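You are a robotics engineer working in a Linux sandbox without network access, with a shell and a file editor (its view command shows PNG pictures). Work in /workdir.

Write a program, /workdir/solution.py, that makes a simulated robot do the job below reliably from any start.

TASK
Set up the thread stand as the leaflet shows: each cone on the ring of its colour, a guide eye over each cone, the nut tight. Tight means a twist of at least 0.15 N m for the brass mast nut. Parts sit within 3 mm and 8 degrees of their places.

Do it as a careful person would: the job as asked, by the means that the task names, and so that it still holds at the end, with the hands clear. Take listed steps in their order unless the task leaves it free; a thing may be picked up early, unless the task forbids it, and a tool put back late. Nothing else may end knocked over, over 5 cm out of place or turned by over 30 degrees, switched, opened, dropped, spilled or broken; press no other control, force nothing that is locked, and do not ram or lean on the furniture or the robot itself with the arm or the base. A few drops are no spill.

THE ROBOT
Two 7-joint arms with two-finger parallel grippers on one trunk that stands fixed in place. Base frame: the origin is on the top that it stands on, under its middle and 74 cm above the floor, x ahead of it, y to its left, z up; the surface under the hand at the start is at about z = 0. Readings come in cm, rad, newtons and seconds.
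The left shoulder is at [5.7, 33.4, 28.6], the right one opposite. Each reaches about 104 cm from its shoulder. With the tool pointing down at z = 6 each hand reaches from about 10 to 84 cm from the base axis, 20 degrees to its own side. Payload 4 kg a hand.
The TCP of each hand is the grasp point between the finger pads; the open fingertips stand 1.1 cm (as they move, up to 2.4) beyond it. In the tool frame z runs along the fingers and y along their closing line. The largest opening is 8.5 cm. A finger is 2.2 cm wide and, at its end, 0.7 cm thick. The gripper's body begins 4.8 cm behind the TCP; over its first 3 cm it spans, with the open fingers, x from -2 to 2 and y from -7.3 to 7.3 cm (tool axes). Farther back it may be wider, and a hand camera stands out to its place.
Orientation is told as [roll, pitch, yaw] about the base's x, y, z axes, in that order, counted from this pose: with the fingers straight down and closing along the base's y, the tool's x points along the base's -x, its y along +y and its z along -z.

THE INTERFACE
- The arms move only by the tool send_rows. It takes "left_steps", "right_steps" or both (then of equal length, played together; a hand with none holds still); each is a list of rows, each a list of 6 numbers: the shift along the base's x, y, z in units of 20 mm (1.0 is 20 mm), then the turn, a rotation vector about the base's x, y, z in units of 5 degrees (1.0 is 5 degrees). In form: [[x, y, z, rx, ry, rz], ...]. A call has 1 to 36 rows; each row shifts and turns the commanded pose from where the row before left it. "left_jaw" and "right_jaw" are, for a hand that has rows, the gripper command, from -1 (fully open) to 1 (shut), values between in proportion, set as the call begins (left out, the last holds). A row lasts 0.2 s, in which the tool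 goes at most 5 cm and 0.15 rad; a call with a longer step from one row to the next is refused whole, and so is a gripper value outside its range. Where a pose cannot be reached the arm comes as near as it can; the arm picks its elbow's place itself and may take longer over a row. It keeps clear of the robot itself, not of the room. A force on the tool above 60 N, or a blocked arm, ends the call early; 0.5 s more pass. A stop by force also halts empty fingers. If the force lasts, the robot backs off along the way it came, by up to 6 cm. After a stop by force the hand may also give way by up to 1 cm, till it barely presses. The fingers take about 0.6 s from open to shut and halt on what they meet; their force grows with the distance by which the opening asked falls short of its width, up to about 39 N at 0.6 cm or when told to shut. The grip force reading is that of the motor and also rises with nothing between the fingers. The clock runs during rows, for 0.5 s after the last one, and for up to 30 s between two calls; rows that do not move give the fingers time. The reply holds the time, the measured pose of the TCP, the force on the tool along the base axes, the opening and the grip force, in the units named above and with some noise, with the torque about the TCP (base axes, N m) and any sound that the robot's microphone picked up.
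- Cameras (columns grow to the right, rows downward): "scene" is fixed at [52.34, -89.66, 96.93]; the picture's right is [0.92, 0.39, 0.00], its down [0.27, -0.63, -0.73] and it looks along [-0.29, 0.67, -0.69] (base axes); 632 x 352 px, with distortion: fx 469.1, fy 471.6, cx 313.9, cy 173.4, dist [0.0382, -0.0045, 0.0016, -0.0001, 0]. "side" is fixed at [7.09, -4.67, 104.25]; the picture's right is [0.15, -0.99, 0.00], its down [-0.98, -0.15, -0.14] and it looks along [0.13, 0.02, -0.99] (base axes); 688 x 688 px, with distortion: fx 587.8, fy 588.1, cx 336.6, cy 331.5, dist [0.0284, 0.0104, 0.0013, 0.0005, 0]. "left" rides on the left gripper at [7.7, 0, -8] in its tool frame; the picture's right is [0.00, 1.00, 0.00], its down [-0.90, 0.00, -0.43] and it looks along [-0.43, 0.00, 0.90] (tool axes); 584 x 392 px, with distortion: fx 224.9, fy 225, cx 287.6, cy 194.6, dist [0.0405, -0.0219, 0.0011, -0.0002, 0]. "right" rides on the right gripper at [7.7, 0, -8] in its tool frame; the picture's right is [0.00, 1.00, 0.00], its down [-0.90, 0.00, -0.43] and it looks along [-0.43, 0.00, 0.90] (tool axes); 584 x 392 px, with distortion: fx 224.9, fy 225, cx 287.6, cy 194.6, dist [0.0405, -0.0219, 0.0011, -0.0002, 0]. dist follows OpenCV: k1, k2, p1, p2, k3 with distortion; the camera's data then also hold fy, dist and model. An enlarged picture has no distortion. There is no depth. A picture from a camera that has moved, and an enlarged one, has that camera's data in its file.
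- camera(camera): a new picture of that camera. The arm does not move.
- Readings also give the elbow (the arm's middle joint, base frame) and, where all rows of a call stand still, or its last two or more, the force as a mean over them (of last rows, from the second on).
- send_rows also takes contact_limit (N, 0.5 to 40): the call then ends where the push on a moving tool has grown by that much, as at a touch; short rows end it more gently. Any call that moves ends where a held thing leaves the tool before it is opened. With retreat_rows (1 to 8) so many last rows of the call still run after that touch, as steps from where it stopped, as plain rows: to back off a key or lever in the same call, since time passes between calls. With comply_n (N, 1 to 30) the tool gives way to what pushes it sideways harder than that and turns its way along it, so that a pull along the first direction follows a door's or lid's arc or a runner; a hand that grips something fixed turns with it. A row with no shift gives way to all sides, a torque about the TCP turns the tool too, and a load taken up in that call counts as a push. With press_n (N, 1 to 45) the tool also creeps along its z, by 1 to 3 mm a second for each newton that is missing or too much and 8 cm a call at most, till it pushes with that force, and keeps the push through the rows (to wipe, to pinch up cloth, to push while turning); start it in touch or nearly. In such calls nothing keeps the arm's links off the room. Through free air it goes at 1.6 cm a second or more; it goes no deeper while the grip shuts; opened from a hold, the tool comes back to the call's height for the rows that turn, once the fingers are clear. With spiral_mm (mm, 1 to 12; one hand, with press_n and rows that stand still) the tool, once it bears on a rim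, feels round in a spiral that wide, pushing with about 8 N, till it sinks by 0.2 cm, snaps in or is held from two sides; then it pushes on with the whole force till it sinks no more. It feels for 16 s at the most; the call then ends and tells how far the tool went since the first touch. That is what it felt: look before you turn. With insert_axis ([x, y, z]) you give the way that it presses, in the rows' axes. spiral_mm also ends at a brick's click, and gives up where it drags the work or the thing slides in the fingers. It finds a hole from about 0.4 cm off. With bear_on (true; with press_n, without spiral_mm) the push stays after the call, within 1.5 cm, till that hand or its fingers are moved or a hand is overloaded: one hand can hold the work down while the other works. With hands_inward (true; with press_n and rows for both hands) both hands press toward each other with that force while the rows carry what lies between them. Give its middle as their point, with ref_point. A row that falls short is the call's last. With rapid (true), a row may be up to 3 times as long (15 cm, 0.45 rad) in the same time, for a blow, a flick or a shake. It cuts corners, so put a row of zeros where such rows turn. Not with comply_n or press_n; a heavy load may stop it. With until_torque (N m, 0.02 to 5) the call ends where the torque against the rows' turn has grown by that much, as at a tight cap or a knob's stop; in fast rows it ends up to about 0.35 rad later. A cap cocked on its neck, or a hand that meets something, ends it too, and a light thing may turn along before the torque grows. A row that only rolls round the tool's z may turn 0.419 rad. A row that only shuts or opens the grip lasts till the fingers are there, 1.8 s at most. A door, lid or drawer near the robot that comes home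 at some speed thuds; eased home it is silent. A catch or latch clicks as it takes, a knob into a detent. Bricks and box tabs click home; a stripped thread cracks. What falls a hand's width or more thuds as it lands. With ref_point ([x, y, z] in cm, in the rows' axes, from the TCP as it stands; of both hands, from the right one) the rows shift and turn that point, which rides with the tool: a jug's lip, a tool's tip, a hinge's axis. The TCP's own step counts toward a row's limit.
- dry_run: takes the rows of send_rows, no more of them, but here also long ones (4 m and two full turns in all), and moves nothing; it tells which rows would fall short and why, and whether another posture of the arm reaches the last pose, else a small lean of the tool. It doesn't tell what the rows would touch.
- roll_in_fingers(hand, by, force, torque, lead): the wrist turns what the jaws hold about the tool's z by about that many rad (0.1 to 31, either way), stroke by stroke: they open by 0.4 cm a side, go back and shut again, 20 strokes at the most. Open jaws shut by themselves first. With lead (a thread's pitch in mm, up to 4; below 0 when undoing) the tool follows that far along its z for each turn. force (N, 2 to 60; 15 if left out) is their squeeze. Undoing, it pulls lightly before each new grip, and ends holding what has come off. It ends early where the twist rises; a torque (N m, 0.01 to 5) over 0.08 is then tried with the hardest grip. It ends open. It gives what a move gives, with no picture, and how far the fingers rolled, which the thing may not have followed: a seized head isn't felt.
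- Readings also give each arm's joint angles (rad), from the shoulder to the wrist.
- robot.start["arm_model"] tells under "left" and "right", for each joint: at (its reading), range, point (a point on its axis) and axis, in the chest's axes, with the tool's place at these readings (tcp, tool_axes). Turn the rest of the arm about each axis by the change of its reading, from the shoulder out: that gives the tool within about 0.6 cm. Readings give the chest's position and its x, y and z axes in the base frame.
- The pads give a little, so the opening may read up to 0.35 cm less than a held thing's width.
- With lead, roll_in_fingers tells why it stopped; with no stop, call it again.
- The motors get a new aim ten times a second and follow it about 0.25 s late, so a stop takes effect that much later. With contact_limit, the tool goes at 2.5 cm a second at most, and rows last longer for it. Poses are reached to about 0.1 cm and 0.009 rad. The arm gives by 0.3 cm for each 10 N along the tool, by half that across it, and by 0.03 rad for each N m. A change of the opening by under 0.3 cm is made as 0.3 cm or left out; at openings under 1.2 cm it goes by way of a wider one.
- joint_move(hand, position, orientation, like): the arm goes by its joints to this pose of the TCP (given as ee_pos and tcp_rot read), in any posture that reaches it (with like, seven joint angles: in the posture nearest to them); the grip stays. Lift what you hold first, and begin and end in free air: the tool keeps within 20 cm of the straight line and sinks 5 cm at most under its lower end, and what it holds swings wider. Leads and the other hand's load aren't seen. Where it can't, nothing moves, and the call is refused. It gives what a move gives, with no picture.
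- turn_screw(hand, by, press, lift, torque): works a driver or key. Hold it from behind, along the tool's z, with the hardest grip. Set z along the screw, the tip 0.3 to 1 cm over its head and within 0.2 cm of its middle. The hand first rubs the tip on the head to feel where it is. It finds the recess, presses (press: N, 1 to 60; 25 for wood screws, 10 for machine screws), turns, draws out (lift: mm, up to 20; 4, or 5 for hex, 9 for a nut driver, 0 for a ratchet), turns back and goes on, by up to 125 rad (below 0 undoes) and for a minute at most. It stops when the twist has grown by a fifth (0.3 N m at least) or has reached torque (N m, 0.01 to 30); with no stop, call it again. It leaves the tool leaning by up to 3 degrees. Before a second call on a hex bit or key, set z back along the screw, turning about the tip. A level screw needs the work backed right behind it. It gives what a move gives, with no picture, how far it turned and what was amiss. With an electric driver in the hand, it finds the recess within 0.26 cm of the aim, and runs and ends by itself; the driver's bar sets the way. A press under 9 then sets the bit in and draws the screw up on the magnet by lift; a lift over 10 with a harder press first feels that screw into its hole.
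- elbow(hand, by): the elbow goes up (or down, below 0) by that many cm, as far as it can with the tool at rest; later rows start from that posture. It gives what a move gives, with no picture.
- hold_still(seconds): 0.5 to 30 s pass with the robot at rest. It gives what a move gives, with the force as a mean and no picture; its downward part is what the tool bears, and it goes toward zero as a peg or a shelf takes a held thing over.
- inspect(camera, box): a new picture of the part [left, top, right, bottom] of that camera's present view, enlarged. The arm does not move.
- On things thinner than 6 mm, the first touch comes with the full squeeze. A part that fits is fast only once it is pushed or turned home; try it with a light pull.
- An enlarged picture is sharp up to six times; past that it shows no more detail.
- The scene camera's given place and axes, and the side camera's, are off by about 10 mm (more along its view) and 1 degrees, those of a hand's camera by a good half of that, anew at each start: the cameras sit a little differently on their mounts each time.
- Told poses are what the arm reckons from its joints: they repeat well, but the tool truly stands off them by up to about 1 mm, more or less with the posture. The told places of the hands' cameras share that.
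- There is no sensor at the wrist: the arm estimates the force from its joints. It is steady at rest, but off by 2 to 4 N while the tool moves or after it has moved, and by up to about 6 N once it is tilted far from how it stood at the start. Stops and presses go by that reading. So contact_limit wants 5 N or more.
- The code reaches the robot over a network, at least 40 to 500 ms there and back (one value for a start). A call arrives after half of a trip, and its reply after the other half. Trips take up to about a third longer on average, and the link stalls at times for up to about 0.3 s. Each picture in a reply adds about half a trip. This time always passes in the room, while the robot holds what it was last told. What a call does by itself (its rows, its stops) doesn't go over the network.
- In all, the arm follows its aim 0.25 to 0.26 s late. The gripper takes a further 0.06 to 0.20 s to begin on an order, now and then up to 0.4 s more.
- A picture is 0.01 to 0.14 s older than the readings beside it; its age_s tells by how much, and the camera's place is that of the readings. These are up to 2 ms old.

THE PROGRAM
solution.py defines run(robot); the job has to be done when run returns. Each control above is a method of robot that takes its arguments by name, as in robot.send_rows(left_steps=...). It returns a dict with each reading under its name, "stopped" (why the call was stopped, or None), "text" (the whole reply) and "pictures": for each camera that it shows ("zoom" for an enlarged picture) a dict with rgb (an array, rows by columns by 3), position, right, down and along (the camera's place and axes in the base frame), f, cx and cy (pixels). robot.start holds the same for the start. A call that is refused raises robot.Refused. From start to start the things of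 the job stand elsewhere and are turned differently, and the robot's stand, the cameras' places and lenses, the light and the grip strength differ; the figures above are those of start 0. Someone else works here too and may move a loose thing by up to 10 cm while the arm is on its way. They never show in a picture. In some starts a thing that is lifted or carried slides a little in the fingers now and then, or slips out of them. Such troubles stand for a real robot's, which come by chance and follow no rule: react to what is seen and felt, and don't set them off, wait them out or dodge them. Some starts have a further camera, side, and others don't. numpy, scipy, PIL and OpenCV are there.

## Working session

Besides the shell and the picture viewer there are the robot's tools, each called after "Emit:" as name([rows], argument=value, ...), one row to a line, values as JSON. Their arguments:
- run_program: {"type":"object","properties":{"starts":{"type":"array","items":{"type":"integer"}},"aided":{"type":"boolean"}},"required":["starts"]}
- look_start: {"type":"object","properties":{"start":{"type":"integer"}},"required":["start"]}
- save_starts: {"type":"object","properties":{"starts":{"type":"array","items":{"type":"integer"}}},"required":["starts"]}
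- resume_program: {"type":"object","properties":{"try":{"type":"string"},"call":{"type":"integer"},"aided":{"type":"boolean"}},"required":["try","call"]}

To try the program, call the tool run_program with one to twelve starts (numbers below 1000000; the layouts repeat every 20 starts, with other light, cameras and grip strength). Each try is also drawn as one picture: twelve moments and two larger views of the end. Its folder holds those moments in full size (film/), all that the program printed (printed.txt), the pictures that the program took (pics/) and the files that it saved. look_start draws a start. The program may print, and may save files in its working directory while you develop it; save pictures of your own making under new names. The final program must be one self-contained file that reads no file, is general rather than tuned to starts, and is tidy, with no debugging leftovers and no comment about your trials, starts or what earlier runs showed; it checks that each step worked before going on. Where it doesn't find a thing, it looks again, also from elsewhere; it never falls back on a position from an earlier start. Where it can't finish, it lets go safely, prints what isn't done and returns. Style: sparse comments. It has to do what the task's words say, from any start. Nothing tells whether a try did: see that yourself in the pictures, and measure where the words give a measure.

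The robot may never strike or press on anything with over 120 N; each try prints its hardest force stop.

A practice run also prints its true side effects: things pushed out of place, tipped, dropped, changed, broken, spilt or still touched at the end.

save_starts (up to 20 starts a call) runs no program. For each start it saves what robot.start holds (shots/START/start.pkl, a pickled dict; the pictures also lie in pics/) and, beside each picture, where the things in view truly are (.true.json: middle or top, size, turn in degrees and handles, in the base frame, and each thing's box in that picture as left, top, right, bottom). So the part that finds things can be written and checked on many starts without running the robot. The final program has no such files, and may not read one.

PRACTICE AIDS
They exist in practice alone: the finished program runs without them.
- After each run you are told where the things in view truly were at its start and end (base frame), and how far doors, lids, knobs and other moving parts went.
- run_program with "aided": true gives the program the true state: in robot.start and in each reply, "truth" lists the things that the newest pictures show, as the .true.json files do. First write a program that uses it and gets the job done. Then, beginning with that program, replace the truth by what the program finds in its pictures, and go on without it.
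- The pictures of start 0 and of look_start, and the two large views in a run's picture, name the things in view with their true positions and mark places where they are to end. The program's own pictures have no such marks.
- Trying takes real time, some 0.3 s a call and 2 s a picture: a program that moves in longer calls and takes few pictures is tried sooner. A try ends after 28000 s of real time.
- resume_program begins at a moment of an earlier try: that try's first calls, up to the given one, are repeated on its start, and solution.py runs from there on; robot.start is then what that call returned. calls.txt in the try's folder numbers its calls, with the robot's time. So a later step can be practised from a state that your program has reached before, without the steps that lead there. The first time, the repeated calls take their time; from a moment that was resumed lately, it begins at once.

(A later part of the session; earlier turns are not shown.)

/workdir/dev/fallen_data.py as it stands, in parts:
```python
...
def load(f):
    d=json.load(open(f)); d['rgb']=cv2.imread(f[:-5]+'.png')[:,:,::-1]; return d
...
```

```bash
cd /workdir; cat dev/t_fallen.py dev/fallen_data.py dev/t_wrist.py dev/data.py; for d in runs/023_*; do echo == $d; grep -E "DROPPED|RESULT|TROUBLE|LIE|righting|EXC" $d/dbg.txt | cut -c1-150; done | head -150
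```

```text
import sys,time; sys.path.insert(0,'/workdir/dev')
from data import *; from fallen_data import *
from multiprocessing import Pool
S=src(); C=cases(S); globals().update({k:v for k,v in S.items() if not k.startswith('__')})
def free_test(c):
    things=[Thing(**t) for t in c['things']]; part=Thing(c['kind'],c['at'],colour=c['colour']); cam=c['full'].place
    same=[t for t in things if (t.kind,t.colour)==(part.kind,part.colour) or (part.kind,t.kind)==('holder','base')]
    room=Obstacles(ROBOT_POSTS,[],c['leaflets'])
    def is_free(p):
        ok=(np.linalg.norm((p-c['at'])[...,:2],axis=-1)<25)&(room.gap(p)>-0.5)
        for t in same:
            mid=t.place+KINDS[t.kind].height/2*UP
            ok&=np.linalg.norm(np.cross(mid-cam,unit(p-cam)),axis=-1)>1.2
        return ok
    return part,is_free
def one(i):
    c=C[i]; t=c['true']; part,is_free=free_test(c); dice=np.random.default_rng(0); t0=time.time()
    v=c['full']; ground=ground_colour(v,c['at'],16) if 0 else typical(np.log(v.rgb+6))
    F=Silhouettes([v],ground,part.kind,part.colour).search(is_free); t1=time.time()
    cen=np.array(t['centre']); ray=lambda g:np.linalg.norm(np.cross(cen-v.place,unit(g[:3]-v.place)))
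    k=min(range(len(F)),key=lambda k:ray(F[k][0])) if F else None
    s="%2d %-6s tilt %3d z %.1f | "%(i,part.kind,t['tilt'],cen[2])
    if k is None: return s+"none",None
    g=F[k][0]; s+="rank %d ray %.1f d %.1f tilt %3.0f scores %s"%(k,ray(g),np.linalg.norm(g[:3]-cen),np.degrees(np.arccos(g[5])),np.array([f[1] for f in F[:4]]))
    near=[n for n in c['near'] if n.inside(n.project(cen+circle([0,0,0],3.5,8))).all()]
    if near:
        G=Silhouettes(near if len(near)>1 else near+[v],ground,part.kind,part.colour).search(lambda p:is_free(p)&(np.linalg.norm((p-g[:3])[...,:2],axis=-1)<3)); g,sc=G[0] if G else (g,0)
        s+=" | n%d err %s tilt %3.0f score %.2f"%(len(near),g[:3]-cen,np.degrees(np.arccos(g[5])),sc)
    v=near[-1] if near else v
    im=v.rgb.clip(0,255).astype(np.uint8).copy()
    p=v.project(cen); r=7*v.pixels_per_cm(cen); M=np.array([[80/r,0,80-p[0]*80/r],[0,80/r,80-p[1]*80/r]])
    im=cv2.warpAffine(im,M,(160,160))
    for j,u in enumerate(v.project(body_points(part.kind,g[None])[0])): cv2.circle(im,tuple(np.round(M@np.r_[u,1]*16).astype(int)),14,(0,255,0) if j<20 else (255,0,255),-1,cv2.LINE_AA,4)
    cv2.putText(im,"%d"%i,(2,12),0,0.45,(255,255,255),1)
    return s+" %.1fs %.1fs"%(t1-t0,time.time()-t1),im
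if __name__=='__main__':
    ids=[i for i in range(len(C)) if len(sys.argv)<2 or C[i]['kind'] in sys.argv]
    R=Pool(2).map(one,ids)
    for s,_ in sorted(R,key=lambda r:r[0][3:9]): print(s)
    ims=[im for _,im in R if im is not None]; ims+=[np.zeros_like(ims[0])]*(-len(ims)%10)
    cv2.imwrite('/tmp/a.png',np.vstack([np.hstack(ims[k:k+10]) for k in range(0,len(ims),10)])[:,:,::-1])
import json,glob,cv2,numpy as np,re,os
def pics(run,lo=0,hi=99999):
    for f in sorted(glob.glob('/workdir/runs/%s/pics/*.json'%run),key=lambda f:int(os.path.basename(f).split('_')[0])):
        n=int(os.path.basename(f).split('_')[0])
        if lo<=n<=hi and not f.endswith('true.json'): yield n,f
def load(f):
    d=json.load(open(f)); d['rgb']=cv2.imread(f[:-5]+'.png')[:,:,::-1]; return d
import pickle
def unpack(S,w):
    v=S['View'].__new__(S['View']); vars(v).update(w); v.rgb=cv2.imdecode(w['png'],1).astype(np.float32); return v
def cases(S,pat='022_*'):
    out=[]
    for f in sorted(glob.glob('/workdir/runs/%s/fallen.pkl'%pat)):
        for e in pickle.load(open(f,'rb')):
            e['run']=f.split('/')[-2][9:]; e['full']=unpack(S,e['full']); e['near']=[unpack(S,w) for w in e['near']]; out.append(e)
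    return out
import sys,re,glob; sys.path.insert(0,'/workdir/dev')
from data import *
S=src(); globals().update({k:v for k,v in S.items() if not k.startswith('__')})
def moves(f):
    for n,l in enumerate(open(f)):
        m=re.match(r'\s+move (\w+) \[([^]]*)\].* E \[([^]]*)\]',l)
        if m:
            p=np.array(eval(m[2])); E=np.array(eval(m[3])); sh=np.array([6,33.2*HANDS[m[1]],28.6]); t=tool_axes(p)[:,2]; W=p[:3]-31*t
            f_=unit(W-E); s=unit(np.cross(E-sh,f_)); d=np.cross(s,f_)
            yield n,m[1],p,np.degrees(np.arctan2(t@s,t@d)),np.degrees(np.arccos(t@f_)),np.linalg.norm(W-sh)
if __name__=='__main__':
    for f in sorted(glob.glob('/workdir/runs/%s*/dbg.txt'%sys.argv[1])):
        M=list(moves(f)); bad=[m for m in M if abs(m[3])>float(sys.argv[2])]
        print(f.split('/')[-2],len(M),'min j6 %.0f'%min(m[4] for m in M),'max j5 %.0f'%max(abs(m[3]) for m in M),len(bad))
        if len(sys.argv)>3:
            for m in bad: print('   ',m[0],m[1],m[2],'j5 %.0f j6 %.0f D %.0f'%m[3:])
import glob,pickle,cv2,numpy as np,sys,os
sys.path.insert(0,os.path.dirname(__file__))
np.set_printoptions(suppress=True,precision=2,linewidth=170)
def src(*parts):
    ns={'__name__':'builtins'}
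    fs=sorted(glob.glob('/workdir/dev/src/*.py'))
    code=''.join(open(f).read() for f in fs if not os.path.basename(f).startswith(('y_','z_')))
    exec(compile(code,'/tmp/all.py','exec'),ns); open('/tmp/all.py','w').write(code)
    ns['dbg']=lambda *a:None; ns['WALL']=lambda p:99
    return ns
def surveys():
    for f in sorted(glob.glob('/workdir/runs/00[67]_*/log.pkl')):
        d=pickle.load(open(f,'rb'))
        for e in d['log']: e['pic']['rgb']=cv2.imdecode(e['pic']['rgb'],1)
        yield f.split('/')[-2],d
def load_fit(S,run,n):
    d=pickle.load(open(glob.glob('/workdir/runs/%s*/fit%03d.pkl'%(run,n))[0],'rb')); vs=[]
    for w in d['views']:
        v=S['View'].__new__(S['View']); vars(v).update(w); v.rgb=cv2.imdecode(w['png'],1).astype(np.float32); vs.append(v)
    return vs,S['Frame'](d['place'],d['axes'],d['match']),d['rows']
def overlay(v,fr,rows,gain=1):
    im=(v.rgb*gain).clip(0,255).astype(np.uint8).copy()
    for u in v.project(fr.points(rows[:,:3])): cv2.circle(im,tuple(np.round(u*16).astype(int)),14,(255,0,255),-1,cv2.LINE_AA,4)
    return im
== runs/023_start340
DROPPED cone table [35.87,16.7,12.3] c116 real 111
  LIE yellow cone [35.42,11.79,2.51] tilt 95 az -114 score 0.72 views 3 #39 c142 true-err [0.12,0.09,0.11] tilt 95
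  righting left [34.67,10.13,3.54] [65.56,-25.,69.78] 6
TROUBLE the yellow cone had fallen
RESULT cone table ok after 1 j [0.3,-0.18,-0.84,2.05,-0.14,1.22,2.07]
DROPPED holder table [22.62,-14.57,7.66] c190 real 175
  LIE holder [6.95,-24.45,1.94] tilt 96 az -4 score 0.77 views 2 #49 c215 true-err [0.05,-0.05,0.14] tilt 97
TROUBLE no arm gets to the fallen holder
  LIE holder [6.94,-24.5,1.89] tilt 97 az -4 score 0.76 views 2 #53 c239 true-err [0.04,-0.1,0.09] tilt 97
TROUBLE no arm gets to the fallen holder
  LIE holder [6.97,-24.41,1.82] tilt 98 az -2 score 0.72 views 2 #57 c263 true-err [0.07,-0.01,0.02] tilt 97
TROUBLE no arm gets to the fallen holder
  LIE holder [6.99,-24.43,1.81] tilt 99 az -2 score 0.69 views 2 #61 c287 true-err [0.09,-0.03,0.01] tilt 97
TROUBLE no arm gets to the fallen holder
RESULT holder table FAILED after 3 j [1.54,-0.16,-0.17,2.42,-0.04,0.89,2.42]
== runs/023_start341
DROPPED cone table [41.02,-16.92,12.21] c116 real 115
  LIE red cone [47.32,-13.6,2.63] tilt 93 az 57 score 0.69 views 3 #40 c142 true-err [0.02,-0.2,0.23] tilt 95
  righting left [48.07,-12.41,3.8] [237.46,-5.,74.48] 5
TROUBLE the red cone had fallen
RESULT cone table ok after 1 j [0.18,0.37,0.,1.49,-0.,1.28,1.39]
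DROPPED holder table [24.77,-26.23,7.7] c191 real 183
  LIE holder [13.27,-27.49,1.87] tilt 173 az -132 score 0.83 views 2 #51 c215 true-err [-5.63,6.21,0.17] tilt 0
  righting left [13.86,-27.48,2.96] [182.86,-25.,64.54] 6
  righting right [13.96,-26.73,3.17] [-132.14,-35.,56.69] 7
TROUBLE the holder had fallen
  LIE holder [8.07,-17.62,2.16] tilt 81 az -107 score 0.54 views 3 #57 c276 true-err [0.07,-0.12,0.36] tilt 97
  LIE holder [19.85,-4.32,1.83] tilt 98 az -176 score 0.36 views 3 #58 c289 true-err [11.85,13.18,0.03] tilt 97
  LIE holder [24.49,-12.5,1.64] tilt 98 az 79 score 0.36 views 3 #59 c301 true-err [16.49,5.,-0.16] tilt 97
  LIE holder [20.17,-4.15,1.81] tilt 98 az 100 score 0.39 views 3 #60 c313 true-err [-9.63,-13.85,0.11] tilt 0
  LIE holder [26.27,-59.41,1.91] tilt 108 az 119 score 0.23 views 3 #61 c350 true-err [7.37,-25.71,0.21] tilt 0
  LIE holder [28.49,-61.88,1.69] tilt 97 az -97 score 0.34 views 2 #62 c383 true-err [9.59,-28.18,-0.01] tilt 0
  LIE holder [64.93,15.61,4.28] tilt 0 az 0 score 0.00 views 0 #63 c387 true-err [35.13,5.91,2.58] tilt 0
  LIE holder [24.72,-5.81,2.3] tilt 0 az 0 score 0.00 views 3 #64 c408 true-err [-5.08,-15.51,0.6] tilt 0
  LIE holder [28.98,-10.22,1.65] tilt 97 az 130 score 0.30 views 3 #65 c420 true-err [-0.82,-19.92,-0.05] tilt 0
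  LIE holder [55.51,25.57,2.44] tilt 0 az 0 score 0.00 views 3 #66 c445 true-err [25.71,15.87,0.74] tilt 0
  LIE holder [28.6,-54.41,5.88] tilt 0 az 0 score 0.00 views 3 #67 c487 true-err [9.7,-20.71,4.18] tilt 0
  LIE holder [47.4,-59.34,1.69] tilt 96 az 88 score 0.32 views 3 #68 c518 true-err [28.5,-25.64,-0.01] tilt 0
  LIE holder [37.99,-57.29,1.76] tilt 101 az 88 score 0.11 views 3 #69 c539 true-err [19.09,-23.59,0.06] tilt 0
  LIE holder [37.36,-6.6,1.78] tilt 0 az 0 score 0.00 views 3 #70 c571 true-err [7.56,-16.3,0.08] tilt 0
  LIE holder [26.35,0.03,1.69] tilt 100 az 161 score 0.30 views 3 #71 c596 true-err [-3.45,-9.67,-0.01] tilt 0
  LIE holder [28.9,-9.78,1.71] tilt 100 az 167 score 0.26 views 3 #72 c608 true-err [-0.9,-19.48,0.01] tilt 0
  LIE holder [22.38,0.1,1.82] tilt 106 az 163 score 0.31 views 3 #73 c620 true-err [-7.42,-9.6,0.12] tilt 0
  LIE holder [68.06,13.73,2.45] tilt 0 az 0 score 0.00 views 0 #77 c660 true-err [38.26,4.03,0.75] tilt 0
  LIE holder [28.3,-58.69,1.87] tilt 94 az -64 score 0.23 views 3 #78 c672 true-err [9.4,-24.99,0.17] tilt 0
  LIE holder [28.29,-58.76,1.86] tilt 93 az -67 score 0.23 views 3 #79 c684 true-err [9.39,-25.06,0.16] tilt 0
  LIE holder [67.21,14.45,2.6] tilt 75 az 65 score 0.22 views 2 #80 c696 true-err [37.41,4.75,0.9] tilt 0
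  LIE holder [8.05,-17.62,1.78] tilt 98 az -114 score 0.58 views 3 #81 c719 true-err [0.05,-0.12,-0.02] tilt 97
  righting left [8.22,-17.25,3.05] [66.21,25.,27.56] 6
TROUBLE the holder had fallen
  LIE holder [8.11,-16.52,1.77] tilt 99 az -175 score 0.69 views 3 #87 c770 true-err [0.01,-0.22,-0.03] tilt 97
  righting left [7.09,-16.6,2.91] [4.55,-35.,63.64] 5
TROUBLE the holder had fallen
RESULT holder table FAILED after 3 j [0.61,1.3,-1.15,1.28,0.,1.27,1.77]
== runs/023_start342
DROPPED cone table [43.57,-8.46,12.1] c222 real 212
  LIE red cone [47.24,-9.9,2.69] tilt 93 az -121 score 0.72 views 3 #44 c248 true-err [0.14,0.2,0.19] tilt 95
  righting right [46.64,-10.92,3.87] [-120.64,-5.,-1.87] 9
TROUBLE the red cone had fallen
  LIE red cone [47.06,-3.84,2.58] tilt 95 az -90 score 0.73 views 3 #51 c297 true-err [0.06,0.26,0.08] tilt 95
  righting right [47.07,-5.24,3.71] [-89.68,5.,5.58] 8
TROUBLE the red cone had fallen
  LIE red cone [30.26,24.05,2.58] tilt 94 az -22 score 0.78 views 3 #57 c346 true-err [-0.14,0.15,0.08] tilt 95
  righting left [31.76,23.45,3.7] [158.22,-15.,74.48] 6
TROUBLE the red cone had fallen
RESULT cone table ok after 3 j [2.13,0.63,2.48,2.2,-0.37,1.47,2.45]
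DROPPED holder table [14.09,-11.4,7.7] c397 real 365
RESULT holder table ok after 0 j [0.71,-0.17,-0.42,2.09,-0.07,1.21,-0.46]
DROPPED washer base [31.98,8.4,11.41] c440 real 402
  LIE washer [-8.55,3.29,2.74] tilt 0 az 0 score 0.00 views 3 #70 c471 true-err [-40.55,-5.91,0.54] tilt 9
  LIE washer [-17.55,12.83,2.4] tilt 0 az 0 score 0.00 views 3 #71 c486 true-err [-49.55,3.63,0.2] tilt 9
  LIE washer [-21.99,-2.47,3.73] tilt 0 az 0 score 0.00 views 3 #72 c505 true-err [-53.99,-11.67,1.53] tilt 9
  LIE washer [21.56,42.77,2.29] tilt 0 az 0 score 0.00 views 3 #73 c521 true-err [-24.14,7.07,1.89] tilt 0
  LIE washer [22.56,38.8,6.36] tilt 0 az 0 score 0.00 views 3 #74 c536 true-err [-23.14,3.1,5.96] tilt 0
  LIE washer [32.08,9.31,2.17] tilt 171 az -59 score 0.83 views 3 #77 c560 true-err [0.08,0.11,-0.03] tilt 9
  righting left [32.04,9.4,3.3] [473.08,5.,-3.72] 8
TROUBLE the washer had fallen
  LIE washer [36.52,46.11,3.39] tilt 0 az 0 score 0.00 views 3 #82 c603 true-err [-9.18,10.41,2.99] tilt 0
  LIE washer [32.09,9.3,2.14] tilt 8 az 132 score 0.85 views 3 #83 c615 true-err [-0.01,0.1,-0.06] tilt 9
  righting left [32.14,9.18,3.67] [470.,-5.,-12.03] 6
TROUBLE the washer had fallen
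RESULT washer base ok after 2 j [-0.84,-0.14,-0.51,2.06,-0.07,1.21,1.15]
DROPPED holder base [30.97,1.98,12.57] c658 real 612
  LIE holder [27.47,9.45,1.75] tilt 94 az -4 score 0.23 views 3 #94 c685 true-err [-3.53,7.55,-1.35] tilt 0
  LIE holder [31.04,2.01,3.22] tilt 1 az -163 score 0.48 views 3 #95 c697 true-err [0.04,0.11,0.12] tilt 0
  LIE holder [71.63,-22.11,4.69] tilt 0 az 0 score 0.00 views 2 #96 c718 true-err [40.63,-24.01,1.59] tilt 0
  LIE holder [52.33,7.64,6.62] tilt 0 az 0 score 0.00 views 3 #97 c742 true-err [21.33,5.74,3.52] tilt 0
  LIE holder [54.2,4.57,2.67] tilt 0 az 0 score 0.00 views 3 #98 c754 true-err [23.2,2.67,-0.43] tilt 0
  LIE holder [47.72,-49.19,1.85] tilt 103 az 89 score 0.33 views 3 #99 c778 true-err [23.12,-37.29,0.15] tilt 0
  LIE holder [27.91,-47.14,2.04] tilt 88 az 23 score 0.29 views 3 #100 c790 true-err [3.31,-35.24,0.34] tilt 0
  LIE holder [38.41,-46.71,2.28] tilt 22 az 87 score 0.17 views 3 #101 c802 true-err [13.81,-34.81,0.58] tilt 0
  LIE holder [27.3,0.3,1.7] tilt 101 az 175 score 0.32 views 3 #102 c823 true-err [-3.7,-1.6,-1.4] tilt 0
  LIE holder [38.46,-47.1,1.8] tilt 105 az 80 score 0.17 views 3 #103 c857 true-err [13.86,-35.2,0.1] tilt 0
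  LIE holder [27.05,9.56,1.74] tilt 102 az -130 score 0.32 views 3 #104 c880 true-err [-3.95,7.66,-1.36] tilt 0
  LIE holder [27.26,0.41,1.73] tilt 102 az 171 score 0.28 views 3 #105 c892 true-err [-3.74,-1.49,-1.37] tilt 0
  LIE holder [27.86,4.08,5.59] tilt 0 az 0 score 0.00 views 3 #106 c904 true-err [-3.14,2.18,2.49] tilt 0
  LIE holder [44.64,9.86,1.92] tilt 90 az 55 score 0.06 views 3 #107 c937 true-err [13.64,7.96,-1.18] tilt 0
  LIE holder [44.88,8.27,1.77] tilt 103 az -74 score 0.07 views 3 #108 c949 true-err [13.88,6.37,-1.33] tilt 0
  LIE holder [27.9,-47.21,1.71] tilt 101 az 22 score 0.26 views 3 #109 c972 true-err [3.3,-35.31,0.01] tilt 0
  LIE holder [27.73,-47.53,2.36] tilt 71 az 31 score 0.29 views 3 #110 c1003 true-err [3.13,-35.63,0.66] tilt 0
  LIE holder [46.27,-47.72,2.2] tilt 98 az 40 score 0.24 views 3 #111 c1024 true-err [21.67,-35.82,0.5] tilt 0
  LIE holder [71.66,-21.49,4.22] tilt 0 az 0 score 0.00 views 2 #115 c1060 true-err [40.66,-23.39,1.12] tilt 0
  LIE holder [26.97,9.73,1.79] tilt 100 az 177 score 0.36 views 3 #116 c1083 true-err [-4.03,7.83,-1.31] tilt 0
  LIE holder [29.21,1.42,1.71] tilt 101 az -165 score 0.31 views 3 #117 c1095 true-err [-1.79,-0.48,-1.39] tilt 0
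  LIE holder [44.7,-45.04,6.32] tilt 0 az 0 score 0.00 views 3 #118 c1119 true-err [20.1,-33.14,4.62] tilt 0
  LIE holder [27.9,-47.15,2.02] tilt 88 az 23 score 0.30 views 3 #119 c1131 true-err [3.3,-35.25,0.32] tilt 0
  LIE holder [31.08,1.96,3.33] tilt 4 az 119 score 0.54 views 3 #120 c1152 true-err [0.08,0.06,0.23] tilt 0
  LIE holder [52.98,24.09,2.44] tilt 0 az 0 score 0.00 views 3 #121 c1167 true-err [21.98,22.19,-0.66] tilt 0
  LIE holder [38.48,-46.95,1.68] tilt 96 az 67 score 0.17 views 3 #122 c1199 true-err [13.88,-35.05,-0.02] tilt 0
  LIE holder [28.76,5.05,2.1] tilt 0 az 0 score 0.00 views 3 #123 c1222 true-err [-2.24,3.15,-1.] tilt 0
  LIE holder [46.25,13.56,3.84] tilt 0 az 0 score 0.00 views 3 #124 c1258 true-err [15.25,11.66,0.74] tilt 0
  LIE holder [47.55,10.15,2.25] tilt 89 az 144 score 0.04 views 3 #125 c1270 true-err [16.55,8.25,-0.85] tilt 0
  LIE holder [48.56,5.85,5.72] tilt 110 az 138 score 0.05 views 3 #126 c1282 true-err [17.56,3.95,2.62] tilt 0
  LIE holder [47.71,-49.23,1.76] tilt 94 az 88 score 0.31 views 3 #127 c1305 true-err [23.11,-37.33,0.06] tilt 0
  LIE holder [28.12,-51.17,2.2] tilt 125 az 173 score 0.24 views 3 #128 c1317 true-err [3.52,-39.27,0.5] tilt 0
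  LIE holder [64.25,42.28,2.2] tilt 0 az 0 score 0.00 views 2 #129 c1337 true-err [33.25,40.38,-0.9] tilt 0
  LIE holder [38.48,-46.79,2.32] tilt 22 az 91 score 0.15 views 3 #130 c1381 true-err [13.88,-34.89,0.62] tilt 0
  LIE holder [20.5,26.49,1.99] tilt 112 az -85 score 0.18 views 3 #134 c1422 true-err [-10.5,24.59,-1.11] tilt 0
  LIE holder [26.75,1.64,4.78] tilt 0 az 0 score 0.00 views 3 #135 c1434 true-err [-4.25,-0.26,1.68] tilt 0
  LIE holder [52.75,7.44,5.5] tilt 0 az 0 score 0.00 views 3 #136 c1446 true-err [21.75,5.54,2.4] tilt 0
  LIE holder [54.21,4.66,2.48] tilt 0 az 0 score 0.00 views 3 #137 c1458 true-err [23.21,2.76,-0.62] tilt 0
  LIE holder [-3.86,44.62,4.74] tilt 0 az 0 score 0.00 views 3 #138 c1473 true-err [-34.86,42.72,1.64] tilt 0
  LIE holder [27.73,-47.31,2.55] tilt 76 az 27 score 0.32 views 3 #139 c1497 true-err [3.13,-35.41,0.85] tilt 0
  LIE holder [30.97,1.92,2.19] tilt 172 az -151 score 0.45 views 3 #140 c1514 true-err [-0.03,0.02,-0.91] tilt 0
  LIE holder [27.22,9.45,1.64] tilt 98 az -84 score 0.32 views 3 #141 c1535 true-err [-3.78,7.55,-1.46] tilt 0
  LIE holder [46.91,-46.11,3.95] tilt 0 az 0 score 0.00 views 3 #143 c1570 true-err [22.31,-34.21,2.25] tilt 0
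  LIE holder [38.46,-46.96,1.71] tilt 95 az 64 score 0.15 views 3 #144 c1582 true-err [13.86,-35.06,0.01] tilt 0
  LIE holder [26.98,9.76,1.75] tilt 103 az 172 score 0.34 views 3 #145 c1605 true-err [-4.02,7.86,-1.35] tilt 0
  LIE holder [45.94,13.,1.75] tilt 0 az 0 score 0.00 views 3 #146 c1638 true-err [14.94,11.1,-1.35] tilt 0
  LIE holder [44.87,7.45,2.47] tilt 71 az 167 score 0.07 views 3 #147 c1650 true-err [13.87,5.55,-0.63] tilt 0
  LIE holder [27.36,0.43,1.76] tilt 94 az 115 score 0.35 views 3 #148 c1691 true-err [-3.64,-1.47,-1.34] tilt 0
  LIE holder [27.94,-47.2,1.63] tilt 97 az 21 score 0.30 views 3 #149 c1713 true-err [3.34,-35.3,-0.07] tilt 0
  LIE holder [46.51,-47.73,1.86] tilt 95 az 36 score 0.24 views 3 #150 c1725 true-err [21.91,-35.83,0.16] tilt 0
  LIE holder [27.42,0.11,1.85] tilt 91 az -88 score 0.29 views 3 #154 c1777 true-err [-3.58,-1.79,-1.25] tilt 0
  LIE holder [54.51,7.55,2.39] tilt 78 az 53 score 0.16 views 3 #155 c1789 true-err [23.51,5.65,-0.71] tilt 0
  LIE holder [53.55,4.8,3.58] tilt 0 az 0 score 0.00 views 3 #156 c1801 true-err [22.55,2.9,0.48] tilt 0
  LIE holder [-4.51,45.23,3.4] tilt 0 az 0 score 0.00 views 3 #157 c1815 true-err [-35.51,43.33,0.3] tilt 0
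  LIE holder [27.16,-48.33,1.82] tilt 93 az -113 score 0.29 views 3 #158 c1839 true-err [2.56,-36.43,0.12] tilt 0
  LIE holder [27.32,0.44,2.] tilt 108 az 149 score 0.34 views 3 #159 c1852 true-err [-3.68,-1.46,-1.1] tilt 0
  LIE holder [38.34,-47.29,1.82] tilt 105 az -105 score 0.14 views 3 #160 c1865 true-err [13.74,-35.39,0.12] tilt 0
  LIE holder [27.04,9.64,1.7] tilt 100 az 175 score 0.30 views 3 #161 c1887 true-err [-3.96,7.74,-1.4] tilt 0
  LIE holder [31.08,1.95,3.41] tilt 6 az 130 score 0.52 views 3 #162 c1899 true-err [0.08,0.05,0.31] tilt 0
  LIE holder [28.68,-43.79,5.91] tilt 0 az 0 score 0.00 views 3 #163 c1934 true-err [4.08,-31.89,4.21] tilt 0
  LIE holder [28.07,-47.94,2.08] tilt 88 az 21 score 0.32 views 3 #164 c1946 true-err [3.47,-36.04,0.38] tilt 0
  LIE holder [46.34,-43.75,6.09] tilt 0 az 0 score 0.00 views 3 #165 c1958 true-err [21.74,-31.85,4.39] tilt 0
  LIE holder [27.05,9.51,1.82] tilt 95 az -116 score 0.33 views 3 #166 c1981 true-err [-3.95,7.61,-1.28] tilt 0
  LIE holder [44.3,10.19,4.99] tilt 89 az 57 score 0.08 views 3 #167 c2014 true-err [13.3,8.29,1.89] tilt 0
  LIE holder [45.43,8.28,5.86] tilt 74 az 95 score 0.03 views 3 #168 c2026 true-err [14.43,6.38,2.76] tilt 0
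  LIE holder [45.03,9.25,2.41] tilt 108 az -22 score 0.10 views 3 #169 c2038 true-err [14.03,7.35,-0.69] tilt 0
```

```bash
cd /workdir; grep -E "DROPPED|RESULT|TROUBLE|righting|EXC" runs/023_start343/dbg.txt | cut -c1-150 | head -40; grep -n -A28 "righting" runs/023_start343/dbg.txt | grep -v "  fit\|hold" | cut -c1-190 | head -70
```

```text
DROPPED cone table [28.11,25.57,12.17] c122 real 123
  righting right [24.62,29.41,3.63] [287.17,5.,4.3] 6
TROUBLE the blue cone had fallen
  righting right [26.6,26.16,3.71] [337.52,-15.,74.48] 4
TROUBLE the blue cone had fallen
RESULT cone table ok after 2 j [-0.96,-0.33,-0.97,2.07,-0.28,1.28,-1.69]
DROPPED holder table [14.38,-10.45,7.69] c246 real 242
  righting left [17.37,-8.94,3.29] [36.72,-25.,65.89] 3
TROUBLE the holder had fallen
RESULT holder table ok after 1 j [-0.36,0.14,-0.43,1.81,0.07,1.2,1.47]
DROPPED washer base [28.11,11.53,8.88] c313 real 304
  righting left [28.43,11.35,4.14] [108.31,5.,-4.37] 7
TROUBLE the washer had fallen
RESULT washer base ok after 1 j [0.67,0.61,-1.23,1.52,0.58,1.42,0.43]
DROPPED holder base [23.26,8.46,11.39] c701 real 619
  righting right [26.79,12.41,4.65] [294.88,-25.,65.89] 4
  righting left [26.99,11.97,4.78] [114.88,5.,4.17] 7
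TROUBLE the holder had fallen
TROUBLE the right arm has no way out
TROUBLE the right arm has no way out
TROUBLE the right arm has no way out
RESULT holder base FAILED after 3 j [1.1,-0.97,1.06,2.2,-2.34,-1.57,3.05]
TROUBLE the right arm has no way out
TROUBLE the right arm has no way out
TROUBLE the right arm has no way out
TROUBLE the right arm has no way out
TROUBLE the right arm has no way out
TROUBLE the right arm has no way out
TROUBLE the right arm has no way out
TROUBLE the right arm has no way out
TROUBLE the right arm has no way out
TROUBLE the right arm has no way out
107:  righting right [24.62,29.41,3.63] [287.17,5.,4.3] 6
108-    move right [24.62,29.41,21.,-1.27,0.09] miss [-0.,-0.06,-0.04] [-7.53,-0.25,1.23] F [-1.3,0.8,-1.6] sag 0 E [19.,-4.,56.] o 6.59  
109-    move right [24.62,29.41,12.13,-1.27,0.09] miss [-0.04,-0.03,0.03] [-1.58,-2.57,0.89] F [-2.1,1.,1.1] sag 0 E [20.,-2.,54.] o 6.59  
110-    move right [24.62,29.41,3.63,-1.27,0.09] miss [-0.04,-0.08,-0.03] [-3.12,-0.96,0.06] F [-1.2,2.1,-0.1] sag 0 E [20.,0.,50.] o 6.59  
111-    move right [24.61,29.39,3.63,-1.27,0.09] miss [-0.03,-0.05,0.01] [-2.5,-0.77,0.05] F [-1.5,2.6,0.9] sag 0 E [20.,0.,50.] o 4.84  
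112-  gripped 4.84 21.6
113-  peek gripped #43 c162 [('d cone', [24.9, 28.4, 2.4], -179.0)]
114-    move right [24.61,29.38,8.13,-1.27,0.09] miss [-0.03,-0.04,0.01] [-0.09,-0.03,0.04] F [-1.3,0.1,-1.9] sag 0 E [20.,-1.,52.] o 4.84  
115-    move right [26.92,25.96,6.63,-0.39,0.08] miss [-0.03,-0.03,0.04] [-4.63,1.85,-1.93] F [-0.8,-1.5,-0.9] sag 1 E [24.,-3.,51.] o 4.84  
116-    move right [26.92,25.96,3.13,-0.39,0.08] miss [-0.01,0.1,0.49] [0.67,-3.6,-1.45] F [-3.,0.9,1.3] sag 1 E [25.,-2.,50.] o 4.84 stopped in row 12 (right hand): the force on the tool ch
117-TRUTH new place blue thread cone [27.9,25.7,2.4] tilt 95 yaw -129.0 c167
118-  peek put #44 c167 [('d cone', [27.9, 25.7, 2.4], -129.0)]
119-    move right [26.92,25.95,3.62,-0.39,0.08] miss [-0.01,-0.04,-0.01] [0.67,-3.6,-1.45] F [-0.9,1.3,-0.5] sag 1 E [25.,-2.,50.] o 6.44  
120-    move right [26.92,25.95,21.,-0.39,0.07] miss [-0.03,-0.01,0.] [0.9,-3.03,-1.16] F [0.9,1.1,-0.4] sag 1 E [22.,-5.,56.] o 6.44  
121-TROUBLE the blue cone had fallen
122-    move right [23.57,-57.98,42.,-2.59,0.] miss [0.02,0.03,-0.01] [0.,0.,2.59] F [-0.3,0.5,-2.] sag 0 E [5.,-33.,71.] o 6.44  
123-    move left [26.74,25.38,28.,4.47,0.] miss [-0.02,0.02,0.01] [0.49,1.94,-5.65] F [-0.3,0.7,1.] sag 1 E [-3.,25.,69.] o 8.5  
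124-    move left [23.91,5.53,28.,4.47,0.] miss [0.05,0.04,0.04] [0.,0.,-4.52] F [-0.9,-0.1,0.5] sag 3 E [-2.,20.,68.] o 8.5  
128-  candidate [27.83,25.79,3.1,-0.92,0.39,0.06] 0.82
129-    move left [27.66,25.11,28.01,4.46,0.] miss [-0.1,0.08,0.] [-3.4,-1.2,-3.61] F [0.9,-1.,-0.4] sag 1 E [-2.,26.,69.] o 8.5  
130-    move left [18.92,23.2,20.1,4.46,0.] miss [-0.05,0.04,-0.] [0.49,1.94,-2.89] F [-0.6,0.8,-0.9] sag 4 E [-8.,22.,66.] o 8.5  
131-    move left [28.64,28.99,19.1,4.46,0.] miss [0.03,0.03,0.05] [-1.94,0.49,-2.32] F [-1.2,0.6,-0.6] sag 0 E [5.,34.,71.] o 8.5  
132-    move left [34.42,19.26,20.1,4.46,0.] miss [0.03,-0.02,-0.02] [2.93,3.38,-0.85] F [-1.,2.3,-0.7] sag 1 E [17.,38.,69.] o 8.5  
133-  LIE blue cone [28.09,25.54,2.59] tilt 94 az 158 score 0.70 views 3 #48 c197 true-err [0.19,-0.06,0.19] tilt 95
134-    move left [23.27,58.11,42.,5.46,0.] miss [0.14,-0.03,-0.08] [-1.36,1.47,-3.75] F [-0.2,0.,-1.1] sag 0 E [5.,32.,71.] o 8.5  
135:  righting right [26.6,26.16,3.71] [337.52,-15.,74.48] 4
136-    move right [26.6,26.16,21.,-0.39,-0.26] miss [0.04,0.09,0.04] [1.45,3.51,1.42] F [-2.7,0.6,-0.5] sag 1 E [17.,-2.,55.] o 6.44  
137-    dry right (row 17: the arm would meet the robot's body; short by 0.8 cm and 0.14 rad; another posture of the arm reaches the last 
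138-    dry right (row 19: the arm would meet the robot's body; short by 0.7 cm and 0.14 rad; another posture of the arm reaches the last 
139-    move right [26.6,26.16,12.21,-0.39,-0.26] miss [0.05,0.09,0.1] [0.69,1.66,-0.58] F [-1.4,-0.8,-0.7] sag 1 E [18.,-0.,52.] o 6.44  
140-    move right [26.6,26.16,3.71,-0.39,-0.26] miss [0.02,0.06,-0.09] [-0.33,4.25,-1.09] F [-1.1,-0.8,-1.1] sag 1 E [18.,2.,49.] o 6.44  
141-    move right [26.6,26.17,3.69,-0.39,-0.26] miss [-0.02,0.05,0.05] [-0.62,3.55,-0.87] F [-1.5,-1.3,-1.3] sag 1 E [18.,2.,49.] o 4.8  
142-  gripped 4.8 19.8
143-  peek gripped #49 c209 [('d cone', [27.9, 25.7, 2.4], -128.0)]
144-    move right [26.6,26.18,8.21,-0.39,-0.26] miss [0.01,0.08,0.] [0.93,2.25,-0.19] F [-3.1,-1.2,-0.6] sag 1 E [18.,1.,51.] o 4.8  
145-    move right [27.01,25.07,8.96,-2.75,1.3] miss [0.06,0.05,0.03] [1.05,-3.9,2.97] F [-2.4,-2.,-1.3] sag 0 E [-1.,4.,47.] o 4.8  
146-    move right [27.01,25.07,5.46,-2.75,1.3] miss [0.02,0.13,0.95] [4.46,-2.5,0.46] F [-3.3,-2.,-0.1] sag 0 E [-1.,5.,45.] o 4.8 stopped in row 12 (right hand): the force on the tool chan
147-TRUTH new place blue thread cone [28.2,25.7,5.1] tilt 2 yaw -173.0 c214
148-  peek put #50 c214 [('d cone', [28.2, 25.7, 5.1], -173.0)]
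149-    move right [27.01,25.08,6.41,-2.75,1.3] miss [0.01,-0.03,0.03] [-0.65,2.98,1.82] F [-2.8,-2.6,1.3] sag 0 E [-1.,5.,45.] o 6.4  
150-    move right [27.01,25.07,21.,-2.75,1.3] miss [0.02,-0.03,-0.01] [-1.19,4.27,3.46] F [-1.4,-2.5,0.1] sag 0 E [1.,-2.,57.] o 6.4  
151-TROUBLE the blue cone had fallen
152-    move right [41.58,-48.22,42.,-4.38,0.33] miss [0.01,0.05,-0.04] [2.79,0.98,2.97] F [-0.9,1.,0.2] sag 0 E [7.,-33.,71.] o 6.4  
153-    move right [23.57,-57.98,42.,-4.94,0.] miss [-0.04,0.01,0.02] [1.5,-2.4,1.8] F [-2.6,0.9,-2.4] sag 0 E [3.,-34.,70.] o 6.4  
154-    move left [27.18,24.52,28.,4.94,0.] miss [0.03,-0.01,-0.01] [-0.88,3.9,-3.4] F [0.4,0.5,0.3] sag 2 E [-3.,22.,68.] o 8.5  
156-RESULT cone table ok after 2 j [-0.96,-0.33,-0.97,2.07,-0.28,1.28,-1.69]
158-    move left [13.1,-10.42,17.27,0.65,-0.38] miss [0.09,0.05,-0.02] [1.74,3.82,3.] F [-0.1,0.1,2.6] sag 7 E [23.,6.,56.] o 5.19  
160-    move left [13.07,-10.4,17.27,0.65,-0.38] miss [0.05,-0.06,-0.03] [1.74,3.82,3.] F [0.6,0.5,2.4] sag 7 E [23.,6.,56.] o 5.19  
161-    move left [13.07,-10.4,7.47,0.65,-0.38] miss [0.,0.01,0.02] [2.96,2.24,2.] F [-0.8,0.6,2.2] sag 8 E [23.,2.,51.] o 5.19  
163-    move left [13.09,-10.38,3.77,0.65,-0.38] miss [-0.05,-0.01,0.04] [-5.13,-3.98,0.88] F [-1.5,1.2,1.2] sag 8 E [23.,1.,49.] o 5.19  
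--
188:  righting left [17.37,-8.94,3.29] [36.72,-25.,65.89] 3
189-    move left [17.37,-8.94,17.7,0.64,-0.44] miss [0.02,-0.1,-0.01] [4.97,-2.11,2.32] F [-1.6,1.3,2.5] sag 0 E [7.,9.,63.] o 5.11  
190-    dry left (row 18: the arm would meet the robot's body; short by 0.1 cm and 0.087 rad; another posture of the arm reaches the last
191-    dry left (row 17: the arm would meet the robot's body; short by 0.2 cm and 0.14 rad; another posture of the arm reaches the last 
192-    move left [17.37,-8.94,8.49,0.64,-0.44] miss [-0.01,-0.05,-0.03] [6.42,-1.04,1.17] F [0.5,0.3,1.9] sag 0 E [7.,4.,60.] o 5.11  
193-    move left [17.37,-8.94,3.29,0.64,-0.44] miss [0.02,-0.09,-0.07] [5.82,-0.23,2.17] F [-1.1,0.4,3.] sag 0 E [7.,2.,57.] o 5.11  
194-    move left [17.37,-8.96,3.28,0.64,-0.44] miss [0.01,-0.06,-0.05] [-2.58,-5.61,2.06] F [-0.9,0.1,2.6] sag 0 E [7.,2.,57.] o 3.55  
195-  gripped 3.55 21.7
197-    move left [17.37,-8.97,7.79,0.64,-0.44] miss [0.03,-0.06,-0.] [2.38,1.35,1.47] F [-1.2,0.5,-0.9] sag 0 E [7.,4.,59.] o 3.55  
198-    move left [40.44,31.43,5.64,1.57,1.15] miss [-0.04,0.02,-0.01] [0.99,-3.68,3.42] F [3.3,-0.6,1.6] sag 0 E [35.,56.,49.] o 3.55  
199-    move left [40.44,31.43,2.14,1.57,1.15] miss [0.,-0.01,0.45] [-3.01,-3.65,1.42] F [2.1,2.3,1.3] sag 1 E [30.,63.,45.] o 3.55 stopped in row 12 (left hand): the force on the tool chang
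202-    move left [40.44,31.43,2.59,1.57,1.15] miss [0.,-0.,-0.01] [-3.01,-3.65,1.42] F [2.1,2.4,0.9] sag 1 E [30.,63.,45.] o 5.19  
203-    move left [40.44,31.43,17.7,1.57,1.15] miss [-0.02,-0.04,0.05] [2.6,-2.87,2.31] F [4.7,-0.7,-2.7] sag 1 E [24.,57.,58.] o 5.19  
205-    move left [40.44,32.12,28.,1.57,0.] miss [0.02,-0.02,0.01] [0.01,-3.,4.46] F [1.,0.,-0.8] sag 0 E [11.,36.,70.] o 5.19  
208-pick washer [28.92,39.32,0.] left [-8.,180.] cost 2.2
209-    move left [28.76,39.32,15.85,3.14,-0.14] miss [-0.09,0.02,-0.02] [1.98,5.38,1.31] F [0.2,0.6,1.2] sag 0 E [12.,36.,70.] o 6.98  
211-    move left [28.77,39.4,15.85,-3.14,-0.14] miss [-0.01,0.02,0.01] [1.98,1.38,1.31] F [0.9,0.2,0.9] sag 0 E [12.,36.,70.] o 6.98  
212-    move left [28.77,39.4,4.47,-3.14,-0.14] miss [0.01,-0.01,-0.05] [1.98,1.38,1.31] F [0.8,-0.4,1.4] sag 0 E [25.,40.,65.] o 6.98  
214-    move left [28.75,39.33,2.35,-3.14,-0.14] miss [-0.,0.01,-0.04] [1.98,1.38,1.31] F [0.9,0.9,0.7] sag 0 E [28.,40.,64.] o 6.98  
```

```bash
cd /workdir; python3 - <<'E'
import pickle,glob,numpy as np
np.set_printoptions(suppress=True,precision=2,linewidth=170)
f=sorted(glob.glob('shots/*/start.pkl'))[0]
s=pickle.load(open(f,'rb'))
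for h in ('left','right'):
    m=s['arm_model'][h]
    for k,v in m.items(): print(h,k,np.array(v).tolist())
E
ls runs/023_start343 | grep -v "^fit\|^lie\|^state"; head -5 runs/023_start343/calls.txt | cut -c1-300
```

```text
left at [-0.69185, 0.38624, -1.35542, 1.67621, 0.3831, 1.3912, 2.42252]
left range [[-3.05433, 3.05433], [-2.19911, 2.19911], [-3.05433, 3.05433], [0.03491, 2.53073], [-3.05433, 3.05433], [-2.04204, 2.04204], [-3.05433, 3.05433]]
left point [[6.0, 33.0, -12.83], [5.66, 33.41, 0.0], [11.35, 38.96, 19.49], [17.1, 43.54, 39.22], [32.18, 29.57, 35.75], [40.02, 22.69, 33.87], [40.02, 22.66, 17.12]]
left axis [[0.0, 0.0, -1.0], [-0.6379, 0.7701, 0.0], [0.29, 0.2403, 0.9264], [0.5605, 0.7419, -0.3679], [0.7408, -0.6478, -0.1775], [0.6582, 0.7528, -0.0001], [0.0007, -0.0008, -1.0]]
left slides [False, False, False, False, False, False, False]
left tcp [40.03, 22.65, 2.92]
left tool_axes [[-1.0, -0.0006, -0.0007], [-0.0006, 1.0, -0.0008], [0.0007, -0.0008, -1.0]]
right at [0.15603, 0.40195, -0.56235, 1.42035, 0.21537, 1.38003, 2.41344]
right range [[-3.05433, 3.05433], [-2.19911, 2.19911], [-3.05433, 3.05433], [0.03491, 2.53073], [-3.05433, 3.05433], [-2.04204, 2.04204], [-3.05433, 3.05433]]
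right point [[6.0, -33.0, -12.83], [6.08, -33.53, 0.0], [14.31, -32.88, 19.36], [22.05, -31.12, 38.86], [37.01, -17.1, 35.05], [44.8, -10.2, 33.04], [44.8, -10.2, 16.3]]
right axis [[0.0, 0.0, 1.0], [-0.1554, 0.9879, 0.0], [-0.3865, -0.0608, -0.9203], [-0.6162, 0.7595, 0.2086], [-0.7364, -0.6495, 0.1893], [-0.6616, 0.7498, -0.0013], [-0.0011, 0.0008, 1.0]]
right slides [False, False, False, False, False, False, False]
right tcp [44.82, -10.22, 2.09]
right tool_axes [[-1.0, 0.0051, -0.0011], [0.0051, 1.0, -0.0008], [0.0011, -0.0008, -1.0]]
calls.txt
dbg.txt
film
film.png
pics
printed.txt
solution.py
1 0.9 s camera
2 1.0 s camera
3 1.1 s camera
4 1.2 s camera
5 3.0 s dry_run
```

```bash
cd /workdir; n=$(grep -n "DROPPED holder base" runs/023_start343/dbg.txt | cut -d: -f1); sed -n "$((n-14)),$((n+75))p" runs/023_start343/dbg.txt | grep -v "  fit\|  hold" | sed 's/miss \[[^]]*\] \[[^]]*\] F \[[^]]*\]//' | cut -c1-210
```

```text
    move left [33.74,-8.54,17.03,0.92,0.]  sag 7 E [35.,21.,57.] o 5.11  
    move left [33.72,-8.48,17.03,0.92,0.]  sag 7 E [35.,22.,57.] o 5.11  
    move left [33.72,-8.48,7.23,0.92,0.]  sag 7 E [37.,19.,53.] o 5.11  
    move left [33.74,-8.47,3.53,0.92,0.]  sag 8 E [38.,18.,51.] o 5.11  
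    move left [33.74,-8.47,3.52,0.92,-0.]  sag 8 E [38.,18.,51.] o 3.51  
  gripped 3.51 20.2
    move left [33.74,-8.46,8.03,0.92,-0.]  sag 7 E [37.,19.,53.] o 3.51  
    let down [4.5,4.5,4.5,7.5,7.5,8.5,8.5,7.97]
    move left [23.26,8.4,11.37,0.92,-0.]  sag 6 E [30.,31.,63.] o 3.51  
    move left [22.89,9.12,11.37,0.92,-0.]  sag 5 E [30.,31.,63.] o 8.5  
    move left [22.95,9.17,25.,0.91,-0.]  sag 4 E [23.,39.,66.] o 8.5  
DROPPED holder base [23.26,8.46,11.39] c701 real 619
    move left [23.69,9.01,28.,0.91,0.]  sag 4 E [23.,40.,67.] o 8.5  
TRUTH new place cone holder [27.2,11.8,3.2] tilt 97 yaw -173.0 c704
    move left [24.5,6.76,28.,0.91,0.]  sag 4 E [24.,37.,66.] o 8.5  
  candidate [66.55,29.05,2.87,-0.66,0.35,-0.67] 0.69
    move left [23.27,58.11,42.,2.84,0.]  sag 6 E [-6.,52.,64.] o 8.5  
  candidate [21.29,9.8,4.76,0.52,-0.84,-0.15] 0.62
    dry right (row 18: joint 6, 7 at its end (1 is at the shoulder); short by 2.6 cm and 0.192 rad; another posture of the arm reaches
    dry right (row 17: joint 6, 7 at its end (1 is at the shoulder); short by 1.7 cm and 0.14 rad; another posture of the arm reaches 
    dry right (row 22: joint 6, 7 at its end (1 is at the shoulder); short by 3.7 cm and 0.279 rad; another posture of the arm reaches
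    dry right (row 20: joint 6, 7 at its end (1 is at the shoulder); short by 3.0 cm and 0.209 rad; another posture of the arm reaches
    dry right (row 19: joint 6, 7 at its end (1 is at the shoulder); short by 2.6 cm and 0.192 rad; another posture of the arm reaches
    dry right (row 24: joint 6, 7 at its end (1 is at the shoulder); short by 1.5 cm and 0.105 rad; another posture of the arm reaches
    dry right (row 22: joint 6, 7 at its end (1 is at the shoulder); short by 0.8 cm and 0.052 rad; another posture of the arm reaches
    dry right (row 21: joint 6, 7 at its end (1 is at the shoulder); short by 0.4 cm and 0.035 rad; another posture of the arm reaches
    dry right (row 28: joint 1, 7 at its end (1 is at the shoulder); short by 1.5 cm and 0.087 rad; another posture of the arm reaches
    dry right (row 23: joint 1 at its end (1 is at the shoulder); short by 2.0 cm and 0.035 rad; another posture of the arm reaches th
    dry right (row 21: joint 1 at its end (1 is at the shoulder); short by 2.4 cm and 0.0 rad; another posture of the arm reaches the 
    dry right (row 21: joint 1 at its end (1 is at the shoulder); short by 1.8 cm and 0.0 rad; another posture of the arm reaches the 
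    dry right (row 25: joint 1, 7 at its end (1 is at the shoulder); short by 2.4 cm and 0.122 rad; another posture of the arm reaches
    dry right (row 24: joint 1, 6, 7 at its end (1 is at the shoulder); short by 1.6 cm and 0.087 rad; another posture of the arm reac
    dry right (row 29: joint 1, 7 at its end (1 is at the shoulder); short by 2.0 cm and 0.087 rad; another posture of the arm reaches
    move right [23.57,-57.98,42.01,-5.46,0.]  sag 3 E [-4.,-44.,68.] o 6.4  
    move left [20.62,10.,28.,2.84,0.]  sag 0 E [5.,34.,71.] o 8.5  
    move left [19.16,18.82,21.76,2.84,0.]  sag 0 E [5.,41.,70.] o 8.5  
    move left [24.45,8.82,20.76,2.84,0.]  sag 1 E [4.,24.,70.] o 8.5  
    move left [14.44,3.54,21.76,2.84,0.]  sag 0 E [2.,27.,70.] o 8.5  
  LIE holder [21.47,10.56,1.72] tilt 96 az -105 score 0.38 views 3 #88 c746 true-err [-5.73,-1.24,-1.48] tilt 97
  candidate [27.2,11.99,3.36,-0.49,0.86,0.14] 0.61
    move left [26.53,12.2,28.,2.84,0.]  sag 0 E [4.,31.,71.] o 8.5  
    move left [25.08,21.02,20.36,2.84,0.]  sag 0 E [5.,36.,71.] o 8.5  
    move left [30.35,11.01,19.36,2.84,0.]  sag 2 E [5.,18.,68.] o 8.5  
    move left [20.35,5.73,20.36,2.84,0.]  sag 1 E [0.,23.,69.] o 8.5  
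  LIE holder [27.13,11.68,3.38] tilt 97 az 115 score 0.56 views 3 #89 c758 true-err [-0.07,-0.12,0.18] tilt 97
    move left [23.27,58.11,42.,4.9,0.]  sag 0 E [9.,30.,70.] o 8.5  
  righting right [26.79,12.41,4.65] [294.88,-25.,65.89] 4
    dry right (row 22: joint 1 at its end (1 is at the shoulder); short by 1.1 cm and 0.07 rad; another posture of the arm reaches the
    dry right (row 23: joint 1 at its end (1 is at the shoulder); short by 3.1 cm and 0.175 rad; another posture of the arm reaches th
    dry right (row 12: joint 6, 7 at its end (1 is at the shoulder); short by 0.1 cm and 0.279 rad; another posture of the arm reaches
    move right [23.57,-57.98,42.,-5.46,0.]  sag 3 E [-4.,-44.,68.] o 6.4  
  righting left [26.99,11.97,4.78] [114.88,5.,4.17] 7
    move left [26.99,11.97,17.7,2.01,0.09]  sag 3 E [1.,18.,67.] o 5.11  
    move left [26.99,11.97,9.98,2.01,0.09]  sag 4 E [6.,12.,65.] o 5.11  
    move left [26.99,11.97,4.78,2.01,0.09]  sag 4 E [10.,8.,62.] o 5.11  
    move left [27.,11.97,4.78,2.,0.09]  sag 4 E [10.,8.,62.] o 3.63  
  gripped 3.63 22.7
  peek gripped #90 c778 [('holder', [27.2, 11.7, 3.1], -172.0)]
    move left [27.01,11.97,9.28,2.,0.09]  sag 4 E [6.,11.,65.] o 3.63  
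    move left [33.95,-8.25,6.09,0.79,0.07]  sag 3 E [13.,2.,57.] o 3.63  
    move left [33.95,-8.25,2.59,0.79,0.07]  sag 3 E [14.,1.,55.] o 3.59 stopped in row 12 (left hand): the force on the tool changed by as much as was asked; the commanded pose now lies on the row's line, as fa
  peek put #91 c783 [('holder', [33.9, -8.4, 1.7], 119.0)]
    move left [33.95,-8.25,3.42,0.79,0.07]  sag 3 E [14.,1.,55.] o 5.11  
    move left [33.96,-8.26,17.7,0.79,0.07]  sag 3 E [10.,7.,61.] o 5.11  
TROUBLE the holder had fallen
    move left [34.51,-7.78,28.,0.79,0.]  sag 3 E [8.,9.,63.] o 5.11  
    move left [24.57,6.7,28.,0.79,0.]  sag 1 E [3.,27.,70.] o 5.11  
  candidate [33.99,-8.36,2.13,0.68,0.71,0.16] 0.75
    move left [34.48,-7.87,28.,0.79,0.]  sag 3 E [8.,9.,63.] o 5.11  
    move left [42.97,-10.68,19.13,0.79,0.]  sag 4 E [16.,3.,57.] o 5.11  
    move left [31.66,-10.7,18.13,0.79,0.]  sag 4 E [7.,5.,60.] o 5.11  
    move left [31.63,0.61,19.13,0.79,0.]  sag 3 E [6.,12.,65.] o 5.11  
  LIE holder [33.96,-8.28,2.01] tilt 85 az 45 score 0.52 views 3 #95 c811 true-err [0.06,0.12,0.21] tilt 97
  candidate [33.94,-8.38,2.28,0.69,0.71,0.15] 0.74
  candidate [62.99,34.23,2.21,-0.76,0.08,-0.64] 0.60
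    move left [56.36,32.44,29.69,0.26,-0.2]  sag 1 E [20.,26.,68.] o 5.11  
    move left [56.47,40.84,19.21,1.31,0.]  sag 3 E [32.,25.,61.] o 5.11  
  LIE holder [62.99,34.23,2.21] tilt 0 az 0 score 0.00 views 1 #96 c817 true-err [22.59,4.23,0.51] tilt 0
  candidate [64.,35.02,2.43,0.46,0.26,0.85] 0.60
  candidate [62.79,33.59,2.21,0.23,-0.66,-0.72] 0.59
  candidate [60.77,30.73,3.96,0.06,-0.64,-0.77] 0.52
```

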